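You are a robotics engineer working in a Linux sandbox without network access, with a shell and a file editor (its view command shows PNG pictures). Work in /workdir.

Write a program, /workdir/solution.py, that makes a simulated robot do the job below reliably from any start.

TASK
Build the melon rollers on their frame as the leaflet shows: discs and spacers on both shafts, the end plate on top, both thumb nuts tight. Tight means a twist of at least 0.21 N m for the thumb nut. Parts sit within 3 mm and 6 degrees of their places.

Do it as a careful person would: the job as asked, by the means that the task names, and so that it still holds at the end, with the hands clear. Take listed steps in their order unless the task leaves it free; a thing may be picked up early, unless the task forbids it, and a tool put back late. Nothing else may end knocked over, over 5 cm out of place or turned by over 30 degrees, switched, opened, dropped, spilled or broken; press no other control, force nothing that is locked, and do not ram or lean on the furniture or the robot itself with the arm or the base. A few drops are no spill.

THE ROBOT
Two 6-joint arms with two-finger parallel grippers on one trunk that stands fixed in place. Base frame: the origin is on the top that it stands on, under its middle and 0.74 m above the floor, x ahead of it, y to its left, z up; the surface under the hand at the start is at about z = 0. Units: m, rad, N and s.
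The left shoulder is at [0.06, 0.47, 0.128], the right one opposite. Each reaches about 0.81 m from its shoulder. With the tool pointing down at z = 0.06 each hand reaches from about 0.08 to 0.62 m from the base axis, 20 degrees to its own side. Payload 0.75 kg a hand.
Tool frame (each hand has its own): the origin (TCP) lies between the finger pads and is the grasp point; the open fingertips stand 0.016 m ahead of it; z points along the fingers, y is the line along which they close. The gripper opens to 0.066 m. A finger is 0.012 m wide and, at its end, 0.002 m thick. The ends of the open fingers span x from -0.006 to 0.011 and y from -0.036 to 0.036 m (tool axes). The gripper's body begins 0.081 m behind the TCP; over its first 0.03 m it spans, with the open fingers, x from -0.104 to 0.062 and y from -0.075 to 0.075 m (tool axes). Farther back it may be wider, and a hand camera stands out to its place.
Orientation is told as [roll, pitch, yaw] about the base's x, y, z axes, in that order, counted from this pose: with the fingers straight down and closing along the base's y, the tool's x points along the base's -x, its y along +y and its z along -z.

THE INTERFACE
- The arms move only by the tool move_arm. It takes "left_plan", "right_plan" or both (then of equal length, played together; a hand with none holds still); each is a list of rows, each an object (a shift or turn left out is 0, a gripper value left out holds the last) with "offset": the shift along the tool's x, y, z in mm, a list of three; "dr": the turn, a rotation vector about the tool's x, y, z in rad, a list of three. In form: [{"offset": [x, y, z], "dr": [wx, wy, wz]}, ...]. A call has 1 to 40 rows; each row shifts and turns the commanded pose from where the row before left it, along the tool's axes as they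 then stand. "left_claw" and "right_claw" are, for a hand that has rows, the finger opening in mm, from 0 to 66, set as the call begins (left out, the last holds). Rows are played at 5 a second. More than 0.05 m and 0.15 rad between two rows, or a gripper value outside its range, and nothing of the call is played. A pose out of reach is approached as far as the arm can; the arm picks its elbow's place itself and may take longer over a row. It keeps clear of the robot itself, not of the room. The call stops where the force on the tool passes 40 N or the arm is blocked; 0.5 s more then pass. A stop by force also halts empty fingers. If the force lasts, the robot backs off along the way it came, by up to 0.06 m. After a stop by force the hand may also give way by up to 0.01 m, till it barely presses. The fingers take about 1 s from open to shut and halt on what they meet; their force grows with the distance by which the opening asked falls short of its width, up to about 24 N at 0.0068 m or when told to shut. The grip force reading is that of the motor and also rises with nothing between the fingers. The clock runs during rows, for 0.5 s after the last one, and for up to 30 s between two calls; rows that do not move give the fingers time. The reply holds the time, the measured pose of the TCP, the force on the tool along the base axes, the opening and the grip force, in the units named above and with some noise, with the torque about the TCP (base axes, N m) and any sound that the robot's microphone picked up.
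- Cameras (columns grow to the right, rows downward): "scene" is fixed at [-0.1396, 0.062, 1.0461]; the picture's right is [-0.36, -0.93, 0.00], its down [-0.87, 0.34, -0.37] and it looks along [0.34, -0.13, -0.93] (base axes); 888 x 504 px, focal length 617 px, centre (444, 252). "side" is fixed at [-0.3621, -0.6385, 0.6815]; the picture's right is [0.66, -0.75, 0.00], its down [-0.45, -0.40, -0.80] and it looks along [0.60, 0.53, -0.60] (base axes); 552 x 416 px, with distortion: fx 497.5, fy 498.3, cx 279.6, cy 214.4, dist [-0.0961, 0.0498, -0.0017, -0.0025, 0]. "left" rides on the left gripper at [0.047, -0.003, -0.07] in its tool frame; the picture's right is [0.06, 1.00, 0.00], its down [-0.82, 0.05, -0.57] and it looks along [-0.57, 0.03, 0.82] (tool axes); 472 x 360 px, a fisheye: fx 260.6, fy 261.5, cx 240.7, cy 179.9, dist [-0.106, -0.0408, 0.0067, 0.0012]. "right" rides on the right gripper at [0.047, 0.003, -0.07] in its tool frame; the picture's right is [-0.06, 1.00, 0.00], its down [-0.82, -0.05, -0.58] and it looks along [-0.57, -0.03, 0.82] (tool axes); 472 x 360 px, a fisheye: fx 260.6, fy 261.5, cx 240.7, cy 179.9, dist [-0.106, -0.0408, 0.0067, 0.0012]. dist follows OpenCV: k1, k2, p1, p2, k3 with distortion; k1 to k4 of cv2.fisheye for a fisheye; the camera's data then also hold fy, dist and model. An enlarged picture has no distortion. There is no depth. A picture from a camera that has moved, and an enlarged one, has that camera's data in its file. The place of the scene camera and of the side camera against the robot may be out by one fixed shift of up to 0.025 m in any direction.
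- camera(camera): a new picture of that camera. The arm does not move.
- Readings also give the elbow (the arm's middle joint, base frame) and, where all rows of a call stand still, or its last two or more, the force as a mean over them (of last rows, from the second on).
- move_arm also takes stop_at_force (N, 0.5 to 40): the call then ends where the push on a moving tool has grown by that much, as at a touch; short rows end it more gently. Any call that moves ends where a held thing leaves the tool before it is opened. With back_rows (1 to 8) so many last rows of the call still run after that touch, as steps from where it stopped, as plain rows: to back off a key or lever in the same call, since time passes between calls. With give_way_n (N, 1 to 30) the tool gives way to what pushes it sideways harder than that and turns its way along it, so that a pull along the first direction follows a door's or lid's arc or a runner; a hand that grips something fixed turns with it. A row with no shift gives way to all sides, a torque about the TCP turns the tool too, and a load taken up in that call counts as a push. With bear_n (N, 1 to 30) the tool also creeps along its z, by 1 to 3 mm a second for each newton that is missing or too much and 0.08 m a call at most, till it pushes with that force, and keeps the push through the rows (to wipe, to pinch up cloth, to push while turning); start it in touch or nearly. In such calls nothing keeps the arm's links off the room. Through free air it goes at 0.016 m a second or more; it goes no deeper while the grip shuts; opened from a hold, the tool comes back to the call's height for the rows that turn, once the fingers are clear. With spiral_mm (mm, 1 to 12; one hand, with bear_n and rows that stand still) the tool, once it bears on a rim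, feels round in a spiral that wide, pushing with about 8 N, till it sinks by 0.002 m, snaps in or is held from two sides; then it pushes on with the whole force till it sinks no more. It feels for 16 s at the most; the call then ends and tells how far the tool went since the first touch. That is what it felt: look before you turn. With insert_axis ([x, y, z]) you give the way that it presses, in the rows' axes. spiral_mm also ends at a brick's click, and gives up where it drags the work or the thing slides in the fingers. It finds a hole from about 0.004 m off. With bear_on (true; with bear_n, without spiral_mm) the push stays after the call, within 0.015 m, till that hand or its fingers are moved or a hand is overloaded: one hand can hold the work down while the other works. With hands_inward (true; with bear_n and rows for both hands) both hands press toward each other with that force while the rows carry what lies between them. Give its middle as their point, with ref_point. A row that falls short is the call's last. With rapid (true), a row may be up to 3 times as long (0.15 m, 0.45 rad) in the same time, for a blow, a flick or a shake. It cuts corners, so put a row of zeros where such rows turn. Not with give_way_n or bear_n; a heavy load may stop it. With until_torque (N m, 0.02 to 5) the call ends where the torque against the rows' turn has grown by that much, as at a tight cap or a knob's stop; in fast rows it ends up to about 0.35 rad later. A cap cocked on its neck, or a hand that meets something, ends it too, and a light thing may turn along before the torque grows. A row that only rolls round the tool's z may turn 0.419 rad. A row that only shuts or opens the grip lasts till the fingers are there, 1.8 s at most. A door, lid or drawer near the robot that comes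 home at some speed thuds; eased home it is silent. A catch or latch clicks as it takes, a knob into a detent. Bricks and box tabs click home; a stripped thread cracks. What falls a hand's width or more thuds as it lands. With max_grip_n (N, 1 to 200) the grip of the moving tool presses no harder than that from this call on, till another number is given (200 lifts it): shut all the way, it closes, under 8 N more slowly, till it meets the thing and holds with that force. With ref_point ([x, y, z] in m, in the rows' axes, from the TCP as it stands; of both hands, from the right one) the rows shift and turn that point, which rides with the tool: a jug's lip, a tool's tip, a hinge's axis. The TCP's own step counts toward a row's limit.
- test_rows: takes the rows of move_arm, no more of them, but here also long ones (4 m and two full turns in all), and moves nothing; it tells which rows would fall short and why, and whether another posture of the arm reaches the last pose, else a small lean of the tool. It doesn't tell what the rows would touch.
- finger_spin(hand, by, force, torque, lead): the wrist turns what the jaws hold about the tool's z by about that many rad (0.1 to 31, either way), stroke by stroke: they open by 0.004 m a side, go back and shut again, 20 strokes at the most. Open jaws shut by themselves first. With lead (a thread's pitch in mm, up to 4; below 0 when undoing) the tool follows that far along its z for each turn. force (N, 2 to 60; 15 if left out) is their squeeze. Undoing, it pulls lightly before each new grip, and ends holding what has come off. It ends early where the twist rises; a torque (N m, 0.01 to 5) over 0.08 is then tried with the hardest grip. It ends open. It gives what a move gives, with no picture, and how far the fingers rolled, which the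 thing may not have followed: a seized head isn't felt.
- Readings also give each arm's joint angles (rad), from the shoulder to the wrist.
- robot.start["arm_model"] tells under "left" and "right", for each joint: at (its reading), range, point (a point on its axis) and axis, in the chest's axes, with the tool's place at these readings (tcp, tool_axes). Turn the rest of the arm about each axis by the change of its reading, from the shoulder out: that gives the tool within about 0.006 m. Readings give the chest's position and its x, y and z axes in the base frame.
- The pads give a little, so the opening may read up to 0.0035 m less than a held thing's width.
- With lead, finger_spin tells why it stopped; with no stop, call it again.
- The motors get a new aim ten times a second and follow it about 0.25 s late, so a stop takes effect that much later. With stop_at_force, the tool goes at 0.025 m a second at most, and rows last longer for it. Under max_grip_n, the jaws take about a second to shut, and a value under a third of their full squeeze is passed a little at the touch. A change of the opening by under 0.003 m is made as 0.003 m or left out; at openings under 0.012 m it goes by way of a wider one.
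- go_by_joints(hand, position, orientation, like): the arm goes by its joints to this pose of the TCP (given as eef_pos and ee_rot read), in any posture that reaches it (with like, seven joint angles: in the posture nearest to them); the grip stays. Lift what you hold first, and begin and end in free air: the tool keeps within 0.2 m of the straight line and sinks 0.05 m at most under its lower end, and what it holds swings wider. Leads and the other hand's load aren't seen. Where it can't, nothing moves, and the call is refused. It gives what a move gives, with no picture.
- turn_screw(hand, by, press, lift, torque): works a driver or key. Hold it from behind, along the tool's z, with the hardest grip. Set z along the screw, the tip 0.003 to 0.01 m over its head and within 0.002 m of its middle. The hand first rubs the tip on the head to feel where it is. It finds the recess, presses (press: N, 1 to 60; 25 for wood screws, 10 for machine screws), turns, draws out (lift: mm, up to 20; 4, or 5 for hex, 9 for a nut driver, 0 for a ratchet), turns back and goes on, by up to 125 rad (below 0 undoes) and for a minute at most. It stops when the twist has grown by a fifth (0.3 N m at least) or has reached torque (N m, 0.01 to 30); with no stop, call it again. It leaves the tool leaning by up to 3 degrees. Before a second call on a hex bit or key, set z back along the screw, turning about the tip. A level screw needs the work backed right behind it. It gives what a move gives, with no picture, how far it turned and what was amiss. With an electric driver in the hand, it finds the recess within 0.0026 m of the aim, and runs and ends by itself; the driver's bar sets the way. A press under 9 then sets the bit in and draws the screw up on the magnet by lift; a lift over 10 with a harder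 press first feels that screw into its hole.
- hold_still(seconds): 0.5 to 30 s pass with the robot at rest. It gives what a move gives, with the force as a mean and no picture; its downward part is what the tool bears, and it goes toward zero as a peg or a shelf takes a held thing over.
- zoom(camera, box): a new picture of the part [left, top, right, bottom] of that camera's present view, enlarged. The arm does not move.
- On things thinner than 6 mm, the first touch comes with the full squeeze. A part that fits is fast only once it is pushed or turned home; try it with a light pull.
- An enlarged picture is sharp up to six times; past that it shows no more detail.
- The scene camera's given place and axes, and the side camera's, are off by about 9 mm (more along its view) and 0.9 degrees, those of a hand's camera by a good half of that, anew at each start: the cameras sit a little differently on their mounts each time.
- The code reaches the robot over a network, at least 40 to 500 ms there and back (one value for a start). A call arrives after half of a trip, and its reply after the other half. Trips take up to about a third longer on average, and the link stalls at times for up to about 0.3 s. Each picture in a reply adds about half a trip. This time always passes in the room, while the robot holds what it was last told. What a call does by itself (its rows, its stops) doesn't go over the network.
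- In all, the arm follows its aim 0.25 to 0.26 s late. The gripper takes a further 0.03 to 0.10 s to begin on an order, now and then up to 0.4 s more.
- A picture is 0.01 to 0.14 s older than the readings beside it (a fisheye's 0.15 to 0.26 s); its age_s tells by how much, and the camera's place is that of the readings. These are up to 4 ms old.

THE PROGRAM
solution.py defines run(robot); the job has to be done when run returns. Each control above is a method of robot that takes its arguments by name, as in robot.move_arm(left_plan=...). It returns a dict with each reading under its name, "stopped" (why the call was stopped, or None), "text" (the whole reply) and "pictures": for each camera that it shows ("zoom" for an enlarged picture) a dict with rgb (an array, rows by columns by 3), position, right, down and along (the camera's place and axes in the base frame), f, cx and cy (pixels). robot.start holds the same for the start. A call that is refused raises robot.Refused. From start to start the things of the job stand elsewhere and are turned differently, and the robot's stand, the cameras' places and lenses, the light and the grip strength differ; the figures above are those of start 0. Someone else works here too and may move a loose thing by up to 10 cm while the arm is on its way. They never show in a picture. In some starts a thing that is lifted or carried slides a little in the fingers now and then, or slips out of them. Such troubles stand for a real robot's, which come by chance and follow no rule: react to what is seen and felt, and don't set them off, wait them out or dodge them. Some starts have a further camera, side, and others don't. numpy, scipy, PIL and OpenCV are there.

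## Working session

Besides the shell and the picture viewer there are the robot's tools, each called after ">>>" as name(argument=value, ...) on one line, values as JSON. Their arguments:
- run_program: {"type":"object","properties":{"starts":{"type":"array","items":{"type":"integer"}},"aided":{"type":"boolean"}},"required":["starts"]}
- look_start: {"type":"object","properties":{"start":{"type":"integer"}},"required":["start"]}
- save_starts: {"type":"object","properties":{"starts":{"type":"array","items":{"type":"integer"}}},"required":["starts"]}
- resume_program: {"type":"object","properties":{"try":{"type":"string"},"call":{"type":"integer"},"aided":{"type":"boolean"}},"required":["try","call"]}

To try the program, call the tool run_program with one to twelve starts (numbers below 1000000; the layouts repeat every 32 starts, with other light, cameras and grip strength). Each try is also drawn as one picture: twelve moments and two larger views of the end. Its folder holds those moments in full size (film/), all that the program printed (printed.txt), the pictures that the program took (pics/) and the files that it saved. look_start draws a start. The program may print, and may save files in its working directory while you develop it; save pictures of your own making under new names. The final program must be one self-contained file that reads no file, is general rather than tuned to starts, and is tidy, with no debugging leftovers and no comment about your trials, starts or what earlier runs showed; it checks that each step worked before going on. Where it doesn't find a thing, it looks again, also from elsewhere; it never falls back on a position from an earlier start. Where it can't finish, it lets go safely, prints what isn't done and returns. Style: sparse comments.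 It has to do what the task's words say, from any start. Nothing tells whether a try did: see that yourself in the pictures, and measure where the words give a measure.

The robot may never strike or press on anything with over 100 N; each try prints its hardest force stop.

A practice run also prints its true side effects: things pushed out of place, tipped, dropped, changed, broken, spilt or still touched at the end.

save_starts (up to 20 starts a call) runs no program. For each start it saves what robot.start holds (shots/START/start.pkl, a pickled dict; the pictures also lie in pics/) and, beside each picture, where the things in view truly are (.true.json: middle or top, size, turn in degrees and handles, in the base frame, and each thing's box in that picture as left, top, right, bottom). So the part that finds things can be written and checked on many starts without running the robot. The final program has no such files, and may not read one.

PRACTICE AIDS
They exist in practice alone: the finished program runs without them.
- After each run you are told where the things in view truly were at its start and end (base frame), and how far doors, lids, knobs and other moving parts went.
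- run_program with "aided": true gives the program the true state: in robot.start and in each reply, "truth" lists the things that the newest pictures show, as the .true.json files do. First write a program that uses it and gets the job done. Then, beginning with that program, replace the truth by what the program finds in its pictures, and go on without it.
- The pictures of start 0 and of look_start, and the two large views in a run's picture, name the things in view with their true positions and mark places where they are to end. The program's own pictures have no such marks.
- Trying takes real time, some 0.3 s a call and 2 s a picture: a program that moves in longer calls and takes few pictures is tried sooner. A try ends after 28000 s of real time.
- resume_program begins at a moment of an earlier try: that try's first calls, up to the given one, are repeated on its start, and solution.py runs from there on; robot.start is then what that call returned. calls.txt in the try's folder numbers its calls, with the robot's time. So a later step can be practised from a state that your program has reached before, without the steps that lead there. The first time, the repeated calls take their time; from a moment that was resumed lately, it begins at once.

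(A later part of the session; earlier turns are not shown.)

View /workdir/tmp/a.png

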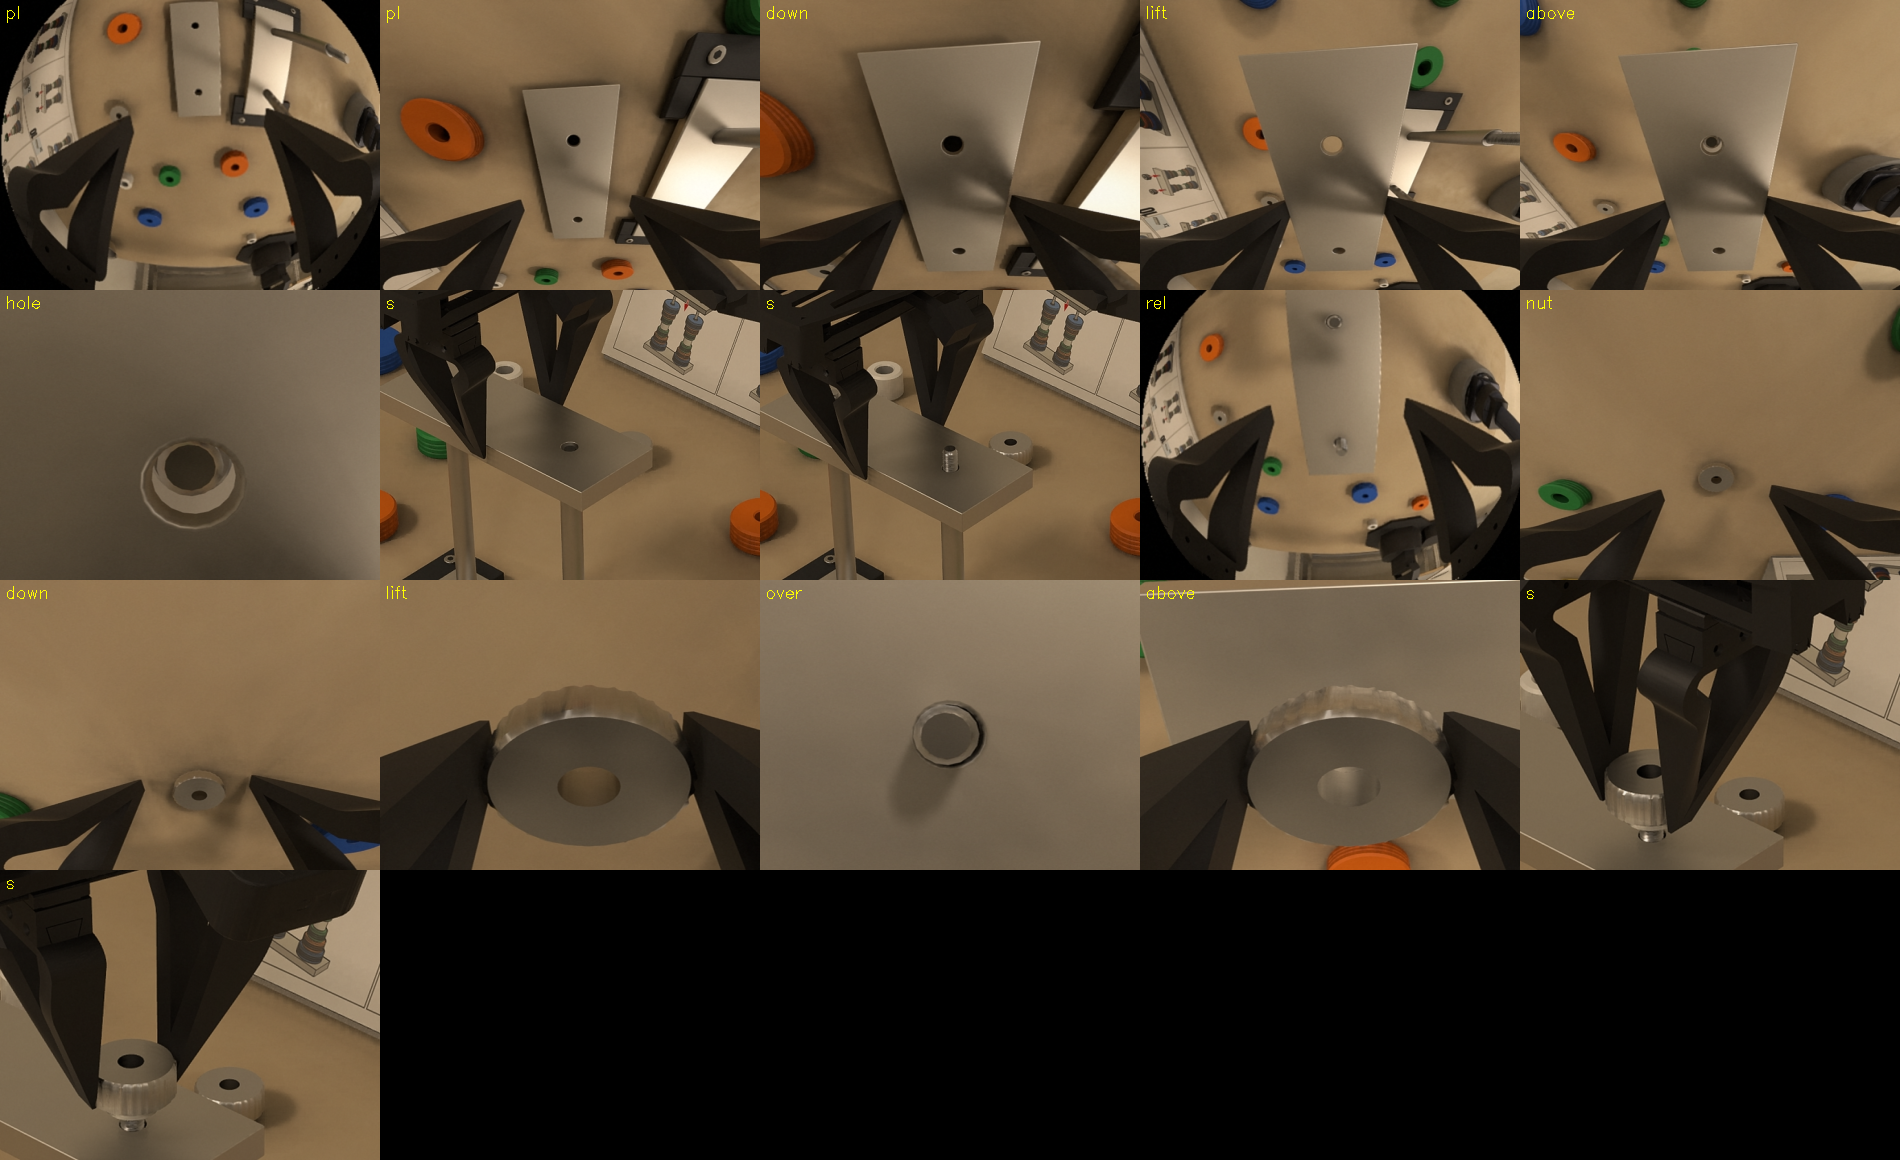

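```bash
cd /workdir; ls; ls dev runs; cat dev/p_arm.py dev/dbg.py dev/e6.py
```

```text
dev
pics
runs
shots
solution.py
start0
tmp
dev:
an.py
ba.py
ba2.py
dbg.py
e1.py
e2.py
e3.py
e4.py
e5.py
e6.py
fr.py
fr2.py
geo.py
kin.py
lib0.py
p_arm.py
sh.py
vis0.py

runs:
002_start1
004_start0
005_start0
006_start0
006_start2
006_start6
007_start0
008_start0
009_start0
010_start0
import numpy as np
import cv2
from scipy import ndimage as ndi
from scipy.optimize import least_squares
from scipy.spatial.transform import Rotation

MM = 1e-3
UP = np.array([0., 0, 1])
DOWN = np.diag([-1., 1, -1])
UPPER, BEND, FORE, HAND = .306, .1957, .3, .1997
LIMITS = np.array([[-3., 3.], [-1.78, 1.2], [.25, 3.05], [-3., 3.], [-1.8, 2.16], [-3., 3.]])


def rv(v):
    return Rotation.from_rotvec(v).as_matrix()


def logr(R):
    return Rotation.from_matrix(R).as_rotvec()


def rz(a):
    return rv(np.multiply.outer(a, UP))


def ry(a):
    return rv(np.multiply.outer(a, [0., 1, 0]))


def norm(v):
    return np.linalg.norm(v, axis=-1)


def unit(v):
    return v / (norm(v)[..., None] + 1e-12)


def wrap(a, period=2 * np.pi):
    return (a + period / 2) % period - period / 2


def tr(R):
    return np.swapaxes(R, -1, -2)


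def fk(shoulder, q):
    a, b, e, r, p, w = np.moveaxis(q, -1, 0)
    R = rz(a) @ ry(b + e) @ rz(r) @ ry(p) @ rz(w)
    h = UPPER * np.sin(b + BEND) + FORE * np.sin(b + e)
    v = UPPER * np.cos(b + BEND) + FORE * np.cos(b + e)
    return shoulder + np.stack([h * np.cos(a), h * np.sin(a), v], -1) + HAND * R[..., 2], R


def ik(shoulder, p, R):
    d = p - HAND * R[..., 2] - shoulder
    a = np.arctan2(d[..., 1], d[..., 0])
    bend = np.arccos(np.clip((norm(d) ** 2 - UPPER ** 2 - FORE ** 2) / (2 * UPPER * FORE), -1, 1))
    b = np.arctan2(norm(d[..., :2]), d[..., 2]) - np.arctan2(FORE * np.sin(bend), UPPER + FORE * np.cos(bend))
    W = tr(rz(a) @ ry(b + bend)) @ R
    return np.stack([a, b - BEND, bend + BEND, np.arctan2(W[..., 1, 2], W[..., 0, 2]),
                     np.arccos(np.clip(W[..., 2, 2], -1, 1)), np.arctan2(W[..., 2, 1], -W[..., 2, 0])], -1)


def gravity(q):
    """Rough gravity torques (N m) on shoulder and elbow."""
    elbow = 3.7 * np.sin(q[..., 1] + q[..., 2]) + .5 * np.sin(q[..., 1] + q[..., 2] + q[..., 4])
    return elbow + 6 * np.sin(q[..., 1] + BEND), elbow


class Arm:
    """One arm. Poses are true ones: the readings corrected by the joint offsets found from pictures."""

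    def __init__(self, robot, name):
        self.robot, self.name = robot, name
        start = robot.start
        self.shoulder = np.array(start['chest position']) + start['arm_model'][name]['point'][1]
        self.offsets = np.zeros(6)
        self.read(start)
        self.lag = np.zeros((6, 2))
        self.lag_cov = np.tile(np.diag([.005, .003]) ** 2, (6, 1, 1))
        self.cmd = fk(self.shoulder, self.q + self.lead(self.q, 0))

    def read(self, reply):
        self.reply = reply
        R = Rotation.from_euler('xyz', reply[self.name + '_ee_rot']).as_matrix() @ DOWN
        self.q = ik(self.shoulder, np.array(reply[self.name + '_eef_pos']), R)
        self.width = reply[self.name + '_gripper_width']
        self.force = np.array(reply[self.name + '_contact_force'])

    @property
    def pose(self):
        return fk(self.shoulder, self.q + self.offsets)

    def joints(self, p, R):
        return ik(self.shoulder, np.asarray(p, float), R) - self.offsets

    def lead(self, q, way):
        """How far the command must lead the joints to overcome sag and friction."""
        shoulder, elbow = gravity(q)
        sag, friction = np.zeros(q.shape), np.zeros(q.shape) + [.003, .007, .007, .002, .004, .004]
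        sag[..., 1], sag[..., 2] = -.0028 * shoulder, -.001 * elbow
        friction[..., 1] += .0016 * abs(shoulder)
        return sag + self.lag[:, 0] + way * np.maximum(friction + self.lag[:, 1], 0)

    def learn(self, goal, way, travel):
        for j in range(6):
            P = self.lag_cov[j]
            P += np.diag([.001 ** 2 + (.004 * min(travel, 1)) ** 2, .0004 ** 2 + (.001 * min(travel, 1)) ** 2])
            if abs(way[j]) > .5:
                H = np.array([1, way[j]])
                gain = P @ H / (H @ P @ H + .0012 ** 2)
                self.lag[j] += gain * np.clip(goal[j] - self.q[j], -.02, .02)
                P -= np.outer(gain, H @ P)
        self.lag[:, 1] = np.clip(self.lag[:, 1], -.005, .008)

    def play(self, poses, claw=None, **options):
        rows, (p0, R0) = [], self.cmd
        for p, R in poses:
            n = int(max(norm(p - p0) / .0495, norm(logr(R0.T @ R)) / .148)) + 1
            turn, shift = logr(R0.T @ R) / n, (p - p0) / n
            for _ in range(n):
                rows.append(({'offset': (R0.T @ shift / MM).tolist(), 'dr': turn.tolist()}, p0 + shift, R0 @ rv(turn)))
                p0, R0 = rows[-1][1:]
        for i in range(0, len(rows), 40):
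            part = rows[i:i + 40]
            args = {self.name + '_plan': [r[0] for r in part], **options}
            if claw is not None:
                args[self.name + '_claw'] = float(np.clip(claw / MM, 0, 66))
            self.read(self.robot.move_arm(**args))
            self.cmd = part[-1][1:]
            if self.reply['stopped']:
                return False
        return True

    def follow(self, path, claw=None, rest=True, free=True, **options):
        """Leads the joints along the path, with the friction fed forward."""
        path, start = np.array(path), self.q
        steps = np.diff(np.vstack([start, path]), axis=0)
        ways = np.clip(steps * len(path) ** .5 / .0015, -1, 1)
        aims = list(path + self.lead(path, ways))
        if rest:
            aims += [aims[-1], path[-1] + self.lead(path[-1], 0)]
        done = self.play([fk(self.shoulder, q) for q in aims], claw, **options)
        if done and free:
            self.learn(path[-1], ways[-1], abs(steps).sum(0).max())
        return done

    def line(self, p, R, step=.04, start=None):
        """Joint path that takes the TCP straight to the pose, turning the wrist the way its stops allow."""
        q0, q1 = self.q if start is None else start, self.joints(p, R)
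        p0 = fk(self.shoulder, q0 + self.offsets)[0]
        n = int(max(norm(p - p0) / step, (abs(q1 - q0)[[0, 3, 5]].max() + .3 * abs(q1 - q0)[0]) / .13)) + 1
        s = np.arange(1, n + 1)[:, None] / n
        if n > 3:
            s = np.r_[[[.4 / n]], s[:-1], [[1 - .4 / n]], [[1]]]
        leans = [np.cross(-UP, fk(self.shoulder, q + self.offsets)[1][:, 2]) for q in (q0, q1)]
        leans = [unit(v) * np.arcsin(min(norm(v), 1)) for v in leans]
        path = self.joints(p0 + s * (p - p0), rv(leans[0] + s * (leans[1] - leans[0])) @ DOWN)
        path[:, 5] = (q0[5] + s * (q1[5] - q0[5]))[:, 0]
        return path

    def go(self, p, R=None, step=.04, within=None, claw=None, tries=4):
        p, R = np.asarray(p, float), self.pose[1] if R is None else R
        done = self.follow(self.line(p, R, step), claw)
        for _ in range(tries if within else 0):
            miss = self.pose[0] - p
            if not done or norm(miss * [1, 1, .6]) < within:
                break
            done = self.follow([self.joints(p, R)])
        return done

    def grip(self, width, rows=1, **options):
        return self.play([self.cmd] * rows, width, **options)
import pickle
LOG=[]
np.set_printoptions(linewidth=200,suppress=True,precision=1)
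def show(a,tag,p=None,R=None):
    mp,mR=a.pose
    print(tag,'t',a.reply['time'],mp*1e3,'' if p is None else ('err',((mp-p)*1e3).round(1).tolist()),'' if R is None else np.degrees(logr(mR@R.T)),'F',a.force,'w',a.width,a.reply[a.name+'_grasp_force'],(a.reply['stopped'] or '')[:200],a.reply.get('sound',''))
def snap(a,tag,cam=None,box=None):
    r=a.robot.camera(camera=cam or a.name) if box is None else a.robot.zoom(camera=cam or a.name,box=box)
    p=list(r['pictures'].values())[0]
    LOG.append(dict(kind='pic',h=a.name,cam=cam or a.name,tag=tag,pic=p,q=a.q,w=a.width,truth=r.get('truth')))
    return r
def dump(robot): pickle.dump((robot.start,LOG),open('log.pkl','wb'))
def run(robot):
    L,a=Arm(robot,'left'),Arm(robot,'right')
    a.offsets=np.radians([-0.31,0.3,-0.31,1.12,0.07,0])
    L.go([.3,.4,.22],DOWN)
    def near(r,name):
        t=[t for t in r['truth'] if t['name']==name][0]; return np.array(t['centre']),t['yaw'],t['tilt']
    B=[90,0,390,230]
    c=np.array([.321,-.041,0]); R=rz(np.radians(96))@DOWN
    a.go(c+[0,0,.19],R); snap(a,'pl'); a.go(c+[0,0,.07],R,within=.002); snap(a,'pl',box=B)
    a.go(c+[0,0,.0185],R,step=.02,within=.001); r=snap(a,'down',box=B); print(near(r,'end plate'))
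    a.grip(0); a.grip(0,2); show(a,'grip')
    a.go(c+[0,0,.19],R); r=snap(a,'lift',box=B); t=near(r,'end plate'); show(a,'lift'); print((t[0]-a.pose[0])*1e3,t[1:])
    F=np.array([.2255,-.0496,0]); R=rz(np.radians(89.8))@DOWN
    T=F-(t[0]-a.pose[0])*[1,1,0]
    a.go(T+[0,0,.186],R,within=.0007); r=snap(a,'above',box=B); t=near(r,'end plate'); show(a,'above',T+[0,0,.186],R); print(t[0]*1e3,t[1:])
    snap(a,'hole',box=[190,0,290,80])
    a.follow(a.line(T+[0,0,.168],R,step=.004),free=False); show(a,'on',T+[0,0,.168],R)
    r=snap(a,'s',cam='side',box=[215,130,315,210]); t=near(r,'end plate'); print(t[0]*1e3,t[1:])
    if a.pose[0][2]>.173:
        a.play([a.cmd]*3,bear_n=5,spiral_mm=3); show(a,'spiral'); a.cmd=a.pose[0]*0+fk(a.shoulder,a.q)[0],fk(a.shoulder,a.q)[1]; T=a.pose[0]*[1,1,0]; R=a.pose[1]
    a.follow(a.line(T+[0,0,.152],R,step=.004),free=False); show(a,'seat',T+[0,0,.152],R)
    r=snap(a,'s',cam='side',box=[215,130,315,210]); t=near(r,'end plate'); print(t[0]*1e3,t[1:])
    a.grip(.066,3); a.go(T+[0,0,.2],R); r=snap(a,'rel');  t=near(r,'end plate'); print(t[0]*1e3,t[1:])
    c=np.array([.3397,-.349,0]); R=DOWN; S=np.array([.2255,-.0936,0])
    a.go(c+[0,0,.2],R); a.go(c+[0,0,.07],R); snap(a,'nut',box=B)
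    a.go(c+[0,0,.0195],R,step=.02,within=.001); snap(a,'down',box=B); a.grip(0); a.grip(0,2); show(a,'grip')
    a.go(c+[0,0,.2],R); snap(a,'lift',box=[170,90,310,200]); a.go(S+[.048,0,.19],R,within=.001); snap(a,'over',box=[190,0,290,80])
    T=S+[.001,.001,0]
    a.go(T+[0,0,.186],R,within=.0007); snap(a,'above',box=[170,90,310,200])
    a.follow(a.line(T+[0,0,.174],R,step=.003),free=False); show(a,'on',T+[0,0,.174],R); snap(a,'s',cam='side',box=[245,135,305,185])
    for i in range(4):
        a.read(robot.finger_spin(hand='right',by=31,force=20,torque=.3,lead=1.25)); show(a,'spin'); print({k:v for k,v in a.reply.items() if not k.startswith(('left','right','chest','text','pict','truth'))})
        snap(a,'s',cam='side',box=[245,135,305,185])
        if a.reply['stopped']: break
    print(a.reply['text'][:150],a.reply['text'][-300:])
    dump(robot)
```

```bash
cd /workdir; tail -n 25 runs/010_start0/calls.txt | cut -c1-260; cat dev/vis0.py dev/kin.py dev/an.py dev/sh.py
```

```text
25 31.2 s zoom
26 33.0 s move_arm
27 34.4 s move_arm
28 34.5 s camera
29 39.2 s move_arm
30 41.4 s move_arm
31 41.5 s zoom
32 43.1 s move_arm
33 43.2 s zoom
34 44.7 s move_arm
35 45.7 s move_arm
36 48.1 s move_arm
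37 48.1 s zoom
38 51.0 s move_arm
39 52.2 s move_arm
40 53.4 s move_arm
41 54.6 s move_arm
42 54.7 s zoom
43 56.1 s move_arm
44 57.4 s move_arm
45 57.4 s zoom
46 59.7 s move_arm
47 59.8 s zoom
48 86.3 s finger_spin
49 86.3 s zoom
from an import *
from scipy.optimize import least_squares
from scipy import ndimage as ndi
class Cam:
    def __init__(s,p):
        s.rgb=p['rgb']; s.f=p['f']; s.fy=p.get('fy',p['f']); s.c=np.array([p['cx'],p['cy']]); s.model=p.get('model'); s.k=p.get('dist')
        s.t=np.array(p['position'],float); U,_,V=np.linalg.svd(np.array([p['right'],p['down'],p['along']]).T); s.R=U@V
    def rays(s,uv):
        xy=(np.asarray(uv,float)+OFF-s.c)/[s.f,s.fy]
        if s.model=='fisheye':
            rd=np.linalg.norm(xy,axis=-1); k=s.k; th=np.linspace(0,1.22,600); td=th*(1+k[0]*th**2+k[1]*th**4+k[2]*th**6+k[3]*th**8)
            t=np.interp(rd,np.maximum.accumulate(td),th)
            return np.concatenate([xy*(np.sin(t)/np.maximum(rd,1e-9))[...,None],np.cos(t)[...,None]],-1)
        d=np.concatenate([xy,np.ones(xy.shape[:-1]+(1,))],-1)
        return d/np.linalg.norm(d,axis=-1,keepdims=True)
    def pix(s,X):
        if s.model=='fisheye':
            r=np.linalg.norm(X[...,:2],axis=-1); th=np.minimum(np.arctan2(r,X[...,2]),1.22); k=s.k
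            xy=X[...,:2]*(th*(1+k[0]*th**2+k[1]*th**4+k[2]*th**6+k[3]*th**8)/np.maximum(r,1e-9))[...,None]
        else: xy=X[...,:2]/X[...,2:]
        return xy*[s.f,s.fy]+s.c-OFF
    def proj(s,X): return s.pix((np.asarray(X)-s.t)@s.R)
OFF=0.5
RAD={'large disc':.026,'medium disc':.022,'small disc':.018}
def blobs(cam):
    im=cam.rgb.astype(np.float32); L=np.log(cv2.GaussianBlur(im,(0,0),.7)+8)
    u=L[...,0]-L[...,1]; v=L[...,2]-L[...,1]; ok=im.sum(2)>200
    u=u-np.median(u[ok]); v=v-np.median(v[ok]); br=im.max(2)>35
    out=[]
    for name,m in (('large disc',(v>.6)&(u<-.4)),('medium disc',(u>.3)&(v<-.35)),('small disc',(u<-.55)&(v<.1))):
        m=ndi.binary_fill_holes(m&br); lab,n=ndi.label(m)
        for i in range(1,n+1):
            b=(lab==i).astype(np.uint8)
            if b.sum()<60: continue
            c=max(cv2.findContours(b,cv2.RETR_EXTERNAL,cv2.CHAIN_APPROX_NONE)[0],key=len)[:,0].astype(float)
            if b.sum()<.9*cv2.contourArea(cv2.convexHull(c.astype(np.float32))): continue
            cs=ndi.gaussian_filter1d(c,2,axis=0,mode='wrap'); t=np.roll(cs,-1,0)-np.roll(cs,1,0); nn=np.c_[-t[:,1],t[:,0]]; nn/=np.linalg.norm(nn,axis=1)[:,None]+1e-9
            if ((cs-cs.mean(0))*nn).sum()<0: nn=-nn
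            ss=np.arange(-3,4.01,.25); q=cs[:,None]+nn[:,None]*ss[None,:,None]
            pr=cv2.remap(im,q[...,0].astype(np.float32),q[...,1].astype(np.float32),cv2.INTER_LINEAR)
            a=pr[:,:3].mean(1); o=pr[:,-3:].mean(1); d=o-a; w=((pr-a[:,None])*d[:,None]).sum(2)/((d*d).sum(1)[:,None]+1e-6)
            e=ss[-1]+.125-np.clip(w,0,1).sum(1)*.25
            good=(o.sum(1)>170)&(np.linalg.norm(d,axis=1)>25)
            if good.mean()<.7: continue
            out.append((name,cam.rays((cs+nn*e[:,None])[good]),cs.mean(0)))
    return out
def silres(t,d,c,r,h=.017):
    a=t[:2]+d[:,:2]*((.0007-t[2])/d[:,2:]); b=t[:2]+d[:,:2]*((h-.0007-t[2])/d[:,2:])
    e=b-a; s=np.clip(((c-a)*e).sum(1)/((e*e).sum(1)+1e-12),0,1)
    q=a+e*s[:,None]
    return (np.linalg.norm(q-c,axis=1)-r)/np.linalg.norm(np.r_[c,0]-t)
from vis0 import *
def Rz(a):
    a=np.asarray(a,float); c,s,o=np.cos(a),np.sin(a),np.zeros_like(a); return np.stack([c,-s,o,s,c,o,o,o,o+1],-1).reshape(a.shape+(3,3))
def Ry(a):
    a=np.asarray(a,float); c,s,o=np.cos(a),np.sin(a),np.zeros_like(a); return np.stack([c,o,s,o,o+1,o,-s,o,c],-1).reshape(a.shape+(3,3))
def fk(S,q,L=(.3059,.1965,.3,.2)):
    a,b,e,r,p,w=np.moveaxis(q,-1,0)
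    R=Rz(a)@Ry(b+e)@Rz(r)@Ry(p)@Rz(w)
    h=L[0]*np.sin(b+L[1])+L[2]*np.sin(b+e); v=L[0]*np.cos(b+L[1])+L[2]*np.cos(b+e)
    return S+np.stack([h*np.cos(a),h*np.sin(a),v],-1)+L[3]*R[...,2],R
def canon(h,q): s=-1 if h=='left' else 1; return np.array([s*q[0],q[1],q[3],s*q[4],q[5],s*q[6]])
SH={'left':np.array([.06,.47,.128]),'right':np.array([.06,-.47,.128])}
if __name__=='__main__':
  np.set_printoptions(linewidth=200,suppress=True,precision=2)
  for h in SH:
    Q=[];P=[];RR=[]
    for st in (0,2,6):
        s,L=load(f'runs/006_start{st}')
        for l in L:
            if l['kind']=='move' and l['h']==h: Q.append(canon(h,l['r'][h+'_joint angles'])); P.append(l['r'][h+'_eef_pos']); RR.append(rot(l['r'][h+'_ee_rot']))
    Q=np.array(Q);P=np.array(P)
    r=least_squares(lambda x:(fk(SH[h]+x[4:],Q,x[:4])[0]-P).ravel(),[.3059,.1965,.3,.2,0,0,0]); print(h,r.x.round(5).tolist(),r.fun.std()*1e3, np.std([logr(a.T@b) for a,b in zip(fk(SH[h],Q)[1],RR)],0)*1e3)
  for st,h in ((6,'right'),(2,'left'),(0,'left')):
    s,V=pickle.load(open(f'tmp/ba{st}.pkl','rb')); T=[t for t in truth(st) if t['name'] in RAD]; X0=np.array([t['centre'] for t in T])
    W=[v for v in V if v['l']['h']==h]; O=[]
    for k,v in enumerate(W):
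        r=v['l']['r']; cam=v['cam']; Rt=rot(r[h+'_ee_rot']); p=np.array(r[h+'_eef_pos']); v['q']=canon(h,r[h+'_joint angles']); v['mR']=Rt.T@cam.R; v['mt']=Rt.T@(cam.t-p)
        R=rv(v['x'][3:])@cam.R; t=cam.t+v['x'][:3]; p0,Rr=fk(SH[h],v['q']); v['dp']=p-p0; v['dR']=Rr.T@Rt
        for i,d in v['obs']:
            c=least_squares(lambda c:260*silres(t,d@R.T,c[:2],c[2]),np.r_[X0[i,:2],RAD[T[i]['name']]],loss='soft_l1',f_scale=.3).x
            e=R.T@(np.r_[c[:2],.0085]-t); O.append((k,i,e/np.linalg.norm(e)))
    K=np.array([o[0] for o in O]); I=np.array([o[1] for o in O]); D=np.array([o[2] for o in O]); Q=np.array([v['q'] for v in W]); n=len(W)
    def f(x,sig):
        dq=x[:6]+x[36:].reshape(n,6); p,R=fk(SH[h],Q+dq); p=p+[v['dp'] for v in W]; R=R@np.array([v['dR'] for v in W])
        t=p+R@(W[0]['mt']+x[6:9]); R=R@rv(x[9:12])@W[0]['mR']; X=np.c_[X0[:,:2]+x[12:36].reshape(12,2),np.full(12,.0085)]
        e=np.einsum('nij,ni->nj',R[K],X[I]-t[K]); e/=np.linalg.norm(e,axis=1)[:,None]
        return np.r_[(e-D).ravel()*260/.2,x[12:36]/.0003,x[:6]/[.02,.02,.02,.06,.03,.002],x[6:9]/.006,x[9:12]/.05,(x[36:].reshape(n,6)/sig).ravel()]
    for sig in (np.full(6,1e-6),np.array([.002,.002,.002,.01,.004,.004])):
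        r=least_squares(f,np.zeros(36+6*n),args=(sig,),loss='soft_l1',x_scale='jac'); print(st,h,'rms px',(r.fun[:3*len(O)].std()*.2*1.22).round(2),np.degrees(r.x[:6]),r.x[6:9]*1e3,np.degrees(r.x[9:12]))
    for v,d in zip(W,r.x[36:].reshape(n,6)): print('  ',v['l']['tag'].ljust(3),len(v['obs']),v['q'],np.degrees(d))
import pickle, numpy as np, cv2, glob, json
from scipy.spatial.transform import Rotation as Rot
R0=np.diag([-1.,1,-1])
def rot(rpy): return Rot.from_euler('xyz',rpy).as_matrix()@R0
def rv(v): return Rot.from_rotvec(v).as_matrix()
def logr(R): return Rot.from_matrix(R).as_rotvec()
def load(d): return pickle.load(open(d+'/log.pkl','rb'))
def grid(ims,n,name,size=None,labels=None):
    size=size or ims[0].shape[1::-1]
    ims=[cv2.resize(np.ascontiguousarray(i),size,interpolation=cv2.INTER_AREA if i.shape[1]>size[0] else cv2.INTER_CUBIC) for i in ims]
    if labels:
        for i,l in zip(ims,labels): cv2.putText(i,str(l),(5,18),0,.55,(255,255,0),1)
    while len(ims)%n: ims.append(np.zeros_like(ims[0]))
    cv2.imwrite(name,np.vstack([np.hstack(ims[i:i+n]) for i in range(0,len(ims),n)])[...,::-1])
def truth(start):
    th={}
    for f in glob.glob(f'shots/{start%32}/pics/*.true.json'):
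        for t in json.load(open(f))['things']: th[(t['name'],tuple(t['centre']))]=t
    return list(th.values())
import sys; from an import *
d=sys.argv[1] if len(sys.argv)>1 and sys.argv[1]!='-' else sorted(glob.glob('runs/*'))[-1]
s,L=load(d); L=[l for l in L if l['kind']=='pic']
if len(sys.argv)>2: L=eval('L['+sys.argv[2]+']')
grid([l['pic']['rgb'] for l in L],5,'tmp/a.png',(380,290),[l['tag'] for l in L])
```

```bash
cd /workdir; tail -c 2500 runs/010_start0/printed.txt; ls runs/010_start0 runs/010_start0/film; cat > solution.py <<'EOF'
import numpy as np
np.set_printoptions(linewidth=200,suppress=True,precision=3)
def sh(tag,r):
    print(tag,r['time'],np.array(r['right_eef_pos'])*1e3,r['right_ee_rot'],'F',r['right_contact_force'],'T',r['right_ft_torque'],'w',r['right_gripper_width'],'j6',r['right_joint angles'][-1],r['stopped'],[ (t['centre'],t['yaw'],t['tilt']) for t in r.get('truth',[]) if 'nut' in t['name']])
def run(robot):
    print(list(robot.start))
    sh('s',robot.start)
    for i in range(2):
        r=robot.move_arm(right_plan=[{'dr':[0,0,-.4]}]*5); sh('back',r)
    for i in range(3):
        r=robot.move_arm(right_plan=[{'dr':[0,0,.35]}]*5,bear_n=3); sh('fw',r)
    robot.zoom(camera='side',box=[245,135,305,185])
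    r=robot.move_arm(right_plan=[{}]*3,right_claw=45); sh('open',r)
    r=robot.move_arm(right_plan=[{'dr':[0,0,-.4]}]*9); sh('back',r)
    robot.zoom(camera='side',box=[245,135,305,185])
    r=robot.finger_spin(hand='right',by=10,force=15,torque=.3,lead=1.25); sh('spin',r); print(r['text'][:200],r['text'][-300:])
    robot.zoom(camera='side',box=[245,135,305,185])
EOF
```

```text
(array([ 0.3, -0. ,  0. ]), -84.0, 0)
grip t 16.9 [320.3 -41.   19.2]   F [-0.3 -0.2  0.3] w 0.0557 24.1  
lift t 19.3 [321.8 -41.7 182.8]   F [ -4.7  -8.5 -10. ] w 0.0557 24.3  
[ -1.8  -1.3 -12.8] (-84.0, 1)
above t 25.9 [226.5 -48.8 187.2] ('err', [-0.8, -0.5, 1.2]) [ 0.1  0.1 -0.1] F [ 1.2  4.1 -2.1] w 0.0557 24.1  
[225. -49. 174.] (-90.0, 0)
on t 28.5 [227.4 -48.7 168.4] ('err', [0.1, -0.4, 0.4]) [-0.   0.3 -0. ] F [-1.4 -1.6 -6.1] w 0.0557 23.7  
[226. -50. 155.] (-90.0, 0)
seat t 31.1 [227.2 -49.1 155.6] ('err', [-0.1, -0.8, 3.6]) [ 0.2  0.  -0.1] F [ 4.4 11.3  6.3] w 0.0557 24.1  
[226. -50. 142.] (-90.0, 0)
[226. -50. 142.] (-90.0, 0)
grip t 45.7 [ 340.  -348.7   19.1]   F [4.5 1.2 2.4] w 0.0291 23.5  
on t 59.7 [227.4 -92.5 175.1] ('err', [0.9, 0.1, 1.1]) [-0.4 -0.   0.1] F [2.  6.2 9.2] w 0.0291 24.1  
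spin t 86.3 [226.9 -92.8 176. ]   F [-1.9 -0.4 -0.5] w 0.0284 18.5 the arm has no room for the strokes 
{'stopped': 'the arm has no room for the strokes', 'time': 86.3, 'fingers rolled': 1.1, 'strokes': 4}
time: 86.3
left_eef_pos: [0.2999, 0.3997, 0.2187]
left_ee_rot: [0.0, 0.005, 0.002]
left_contact_force: [0.3, -0.1, -0.5]
left_ft_torque: [0.0, 0.0, 0. force: 18.5
right_joint angles: [1.155, 0.187, 0.0, 1.504, -0.009, 1.456, 3.061]
right_elbow: [0.1062, -0.3659, 0.4118]
chest position: [-0.0001, 0.0002, 0.128]
chest axes: [[1.0, 0.0, 0.0], [0.0, 1.0, 0.0], [0.0, 0.0, 1.0]]
fingers rolled: 1.1
strokes: 4
stopped: the arm has no room for the strokes
runs/010_start0:
calls.txt
film
film.png
log.pkl
pics
printed.txt
solution.py

runs/010_start0/film:
00_0s.png
01_7s.png
02_13s.png
03_19s.png
04_25s.png
05_31s.png
06_39s.png
07_45s.png
08_51s.png
09_56s.png
10_86s.png
11_86s.png
```

>>> resume_program(try="runs/010_start0", call=46, aided=true)

```text
start 0: the program ran to its end; ended at 77 s after 11 calls; force stops 0; side effects: roll plate is still touched; picture: runs/011_start0/film.png
truly, at the start (base frame, m): large disc middle [0.068, -0.318, 0.009], turned 75.0 degrees; large disc middle [0.183, 0.231, 0.009], turned -59.0 degrees; medium disc middle [0.154, -0.344, 0.009], turned -88.0 degrees; medium disc middle [0.251, 0.117, 0.009], turned -142.0 degrees; small disc middle [0.353, 0.149, 0.009], turned -31.0 degrees; small disc middle [0.354, -0.49, 0.009], turned 153.0 degrees; spacer sleeve middle [0.432, 0.166, 0.01], turned 151.0 degrees; spacer sleeve middle [0.156, 0.363, 0.01], turned -83.0 degrees; small disc middle [0.238, -0.167, 0.009], turned 10.0 degrees; small disc middle [0.234, -0.236, 0.009], turned 53.0 degrees; medium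 disc middle [0.043, 0.294, 0.009], turned -42.0 degrees; medium disc middle [0.412, -0.087, 0.009], turned 121.0 degrees; large disc middle [0.4, 0.276, 0.009], turned -25.0 degrees; large disc middle [0.396, -0.235, 0.009], turned -74.0 degrees; end plate middle [0.32, -0.042, 0.006], turned -84.0 degrees; thumb nut middle [0.422, 0.036, 0.009], turned 8.0 degrees
truly, at the end (base frame, m): large disc middle [0.068, -0.318, 0.009], turned 75.0 degrees; large disc middle [0.183, 0.231, 0.009], turned -59.0 degrees; medium disc middle [0.154, -0.344, 0.009], turned -88.0 degrees; medium disc middle [0.251, 0.117, 0.009], turned -142.0 degrees; small disc middle [0.353, 0.149, 0.009], turned -31.0 degrees; small disc middle [0.354, -0.49, 0.009], turned 153.0 degrees; spacer sleeve middle [0.432, 0.166, 0.01], turned 151.0 degrees; spacer sleeve middle [0.156, 0.363, 0.01], turned -83.0 degrees; small disc middle [0.238, -0.167, 0.009], turned 10.0 degrees; small disc middle [0.234, -0.236, 0.009], turned 53.0 degrees; medium disc middle [0.043, 0.294, 0.009], turned -42.0 degrees; medium disc middle [0.412, -0.087, 0.009], turned 121.0 degrees; large disc middle [0.4, 0.276, 0.009], turned -25.0 degrees; large disc middle [0.396, -0.235, 0.009], turned -74.0 degrees; end plate middle [0.239, -0.029, 0.156], turned -95.0 degrees; thumb nut middle [0.422, 0.036, 0.009], turned 8.0 degrees
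['stopped', 'text', 'time', 'left_eef_pos', 'left_ee_rot', 'left_contact_force', 'left_ft_torque', 'left_gripper_width', 'left_grasp_force', 'left_joint angles', 'left_elbow', 'right_eef_pos', 'right_ee_rot', 'right_contact_force', 'right_ft_torque', 'right_gripper_width', 'right_grasp_force', 'right_joint angles', 'right_elbow', "right joints allow a turn about the tool's z of", 'chest position', 'chest axes', 'truth', 'pictures', 'arm_model']
s 59.7 [228.1 -94.3 175.6] [-0.014, -0.019, 0.009] F [2.8, 6.5, 9.0] T [-0.47, 0.24, -0.02] w 0.0291 j6 1.154 None [([0.422, 0.036, 0.009], 8.0, 0)]
back 62.0 [ 234.  -102.1  183. ] [-0.026, 0.023, 1.986] F [-1.0, -6.9, -3.8] T [0.35, -0.08, 0.01] w 0.0 j6 -0.838 stopped in row 5 (right hand): the held thing left the tool; the commanded pose is now the measured one [([0.422, 0.036, 0.009], 8.0, 0)]
back 63.6 [ 234.8 -102.1  183.3] [0.032, 0.015, -2.311] F [1.3, -1.0, 2.8] T [-0.3, 0.23, -0.04] w 0.0 j6 -2.826 None [([0.422, 0.036, 0.009], 8.0, 0)]
fw 65.2 [ 235.4 -104.6  184.5] [-0.026, 0.03, 2.248] F [-1.7, -6.8, 5.4] T [-0.17, 0.02, 0.02] w 0.0 j6 -1.103 None [([0.422, 0.036, 0.009], 8.0, 0)]
fw 67.0 [ 233.1 -101.7  182.9] [-0.014, -0.033, 0.494] F [-2.5, -4.8, 3.5] T [-0.09, -0.07, 0.02] w 0.0 j6 0.654 None [([0.422, 0.036, 0.009], 8.0, 0)]
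fw 68.6 [232.8 -99.5 177.8] [0.039, -0.002, -1.243] F [1.4, 3.3, 7.8] T [-0.36, 0.0, 0.04] w 0.0 j6 2.395 None [([0.422, 0.036, 0.009], 8.0, 0)]
open 70.9 [ 232.4 -100.5  178.7] [0.035, -0.004, -1.248] F [-0.9, -2.3, 0.5] T [-0.04, -0.07, -0.01] w 0.0449 j6 2.398 None [([0.422, 0.036, 0.009], 8.0, 0)]
back 73.3 [ 249.4 -113.1  187.1] [-0.058, 0.045, 2.265] F [4.0, -18.0, 18.0] T [0.46, -0.18, -0.53] w 0.0437 j6 -1.145 None [([0.422, 0.036, 0.009], 8.0, 0)]
spin 76.8 [ 242.8 -112.   183.2] [-0.032, 0.041, 2.311] F [2.7, -8.1, 4.7] T [0.25, -0.11, -0.05] w 0.0 j6 -1.183 the jaws are shut, and hold nothing [([0.422, 0.036, 0.009], 8.0, 0)]
time: 76.8
left_eef_pos: [0.3004, 0.3996, 0.2187]
left_ee_rot: [0.0, 0.005, 0.001]
left_contact_force: [0.7, -0.7, 0.2]
left_mean force: [0.43, -0.29, -0.09]
left_ft_torque: [-0.04, 0.04, 0.02]
left_g force: 19.0
right_joint angles: [1.122, 0.141, 0.0, 1.545, -0.049, 1.442, -1.183]
right_elbow: [0.104, -0.3789, 0.4169]
chest position: [-0.0001, 0.0002, 0.128]
chest axes: [[1.0, 0.0, 0.0], [0.0, 1.0, 0.0], [0.0, 0.0, 1.0]]
fingers rolled: 0.0
strokes: 0
stopped: the jaws are shut, and hold nothing
```

View /workdir/runs/011_start0/film.png

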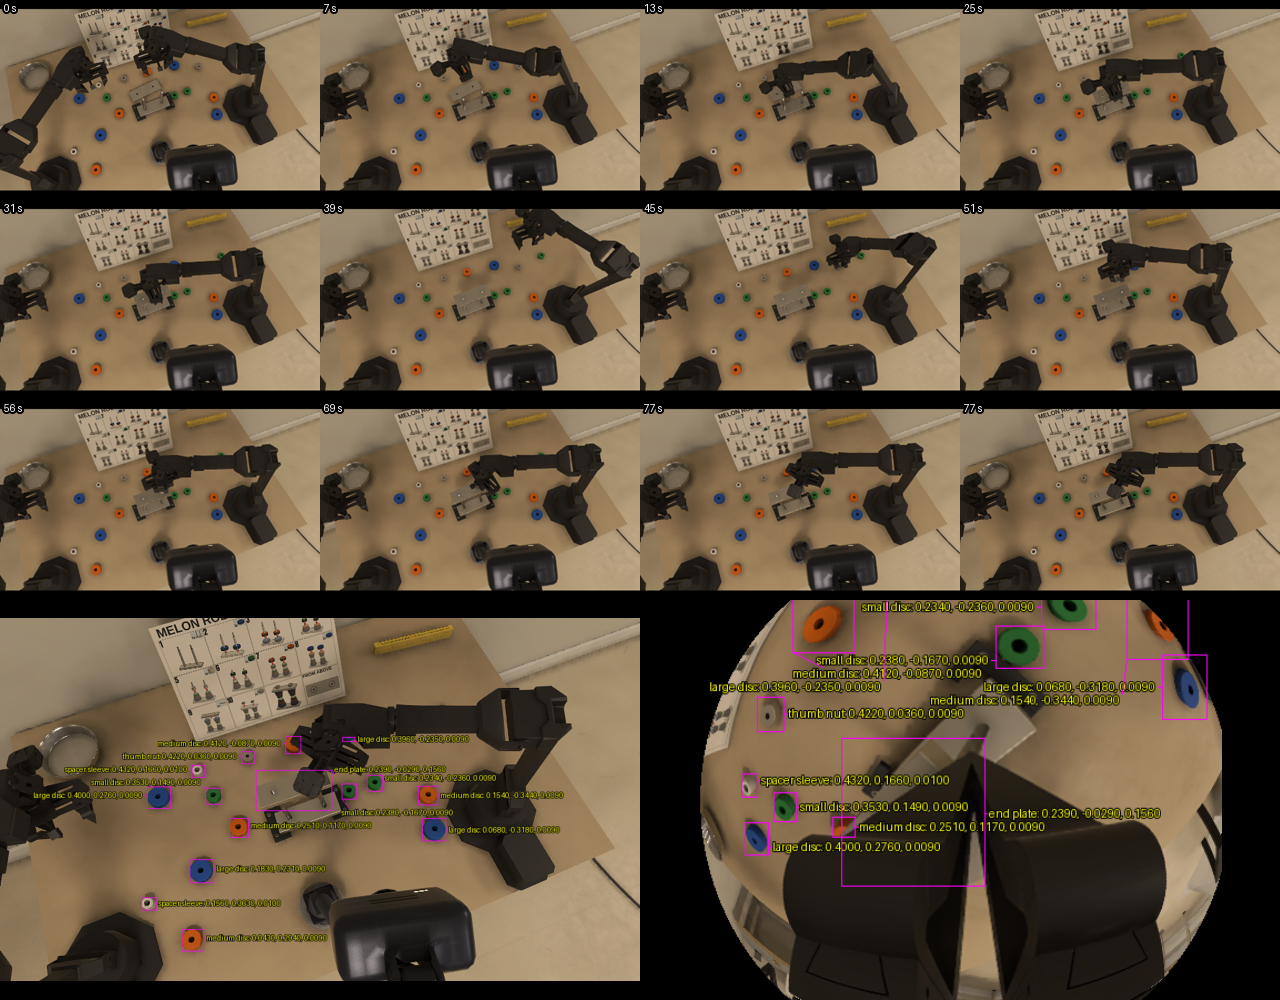

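```bash
cd /workdir; ls runs/011_start0/pics runs/010_start0/pics | tail -50; cat runs/011_start0/calls.txt | tail -12
```

```text
runs/010_start0/pics:
000_left.json
000_left.png
000_right.json
000_right.png
000_scene.json
000_scene.png
000_side.json
000_side.png
004_right.json
004_right.png
006_zoom.json
006_zoom.png
012_zoom.json
012_zoom.png
017_zoom.json
017_zoom.png
024_zoom.json
024_zoom.png
025_zoom.json
025_zoom.png
027_zoom.json
027_zoom.png
030_zoom.json
030_zoom.png
033_right.json
033_right.png
037_zoom.json
037_zoom.png
039_zoom.json
039_zoom.png
044_zoom.json
044_zoom.png
050_zoom.json
050_zoom.png
054_zoom.json
054_zoom.png
056_zoom.json
056_zoom.png
059_zoom.json
059_zoom.png

runs/011_start0/pics:
064_zoom.json
064_zoom.png
067_zoom.json
067_zoom.png
070_zoom.json
070_zoom.png
46 59.7 s move_arm
47 62.0 s move_arm
48 63.6 s move_arm
49 65.2 s move_arm
50 67.0 s move_arm
51 68.6 s move_arm
52 68.7 s zoom
53 70.9 s move_arm
54 73.3 s move_arm
55 73.4 s zoom
56 76.8 s finger_spin
57 76.9 s zoom
```

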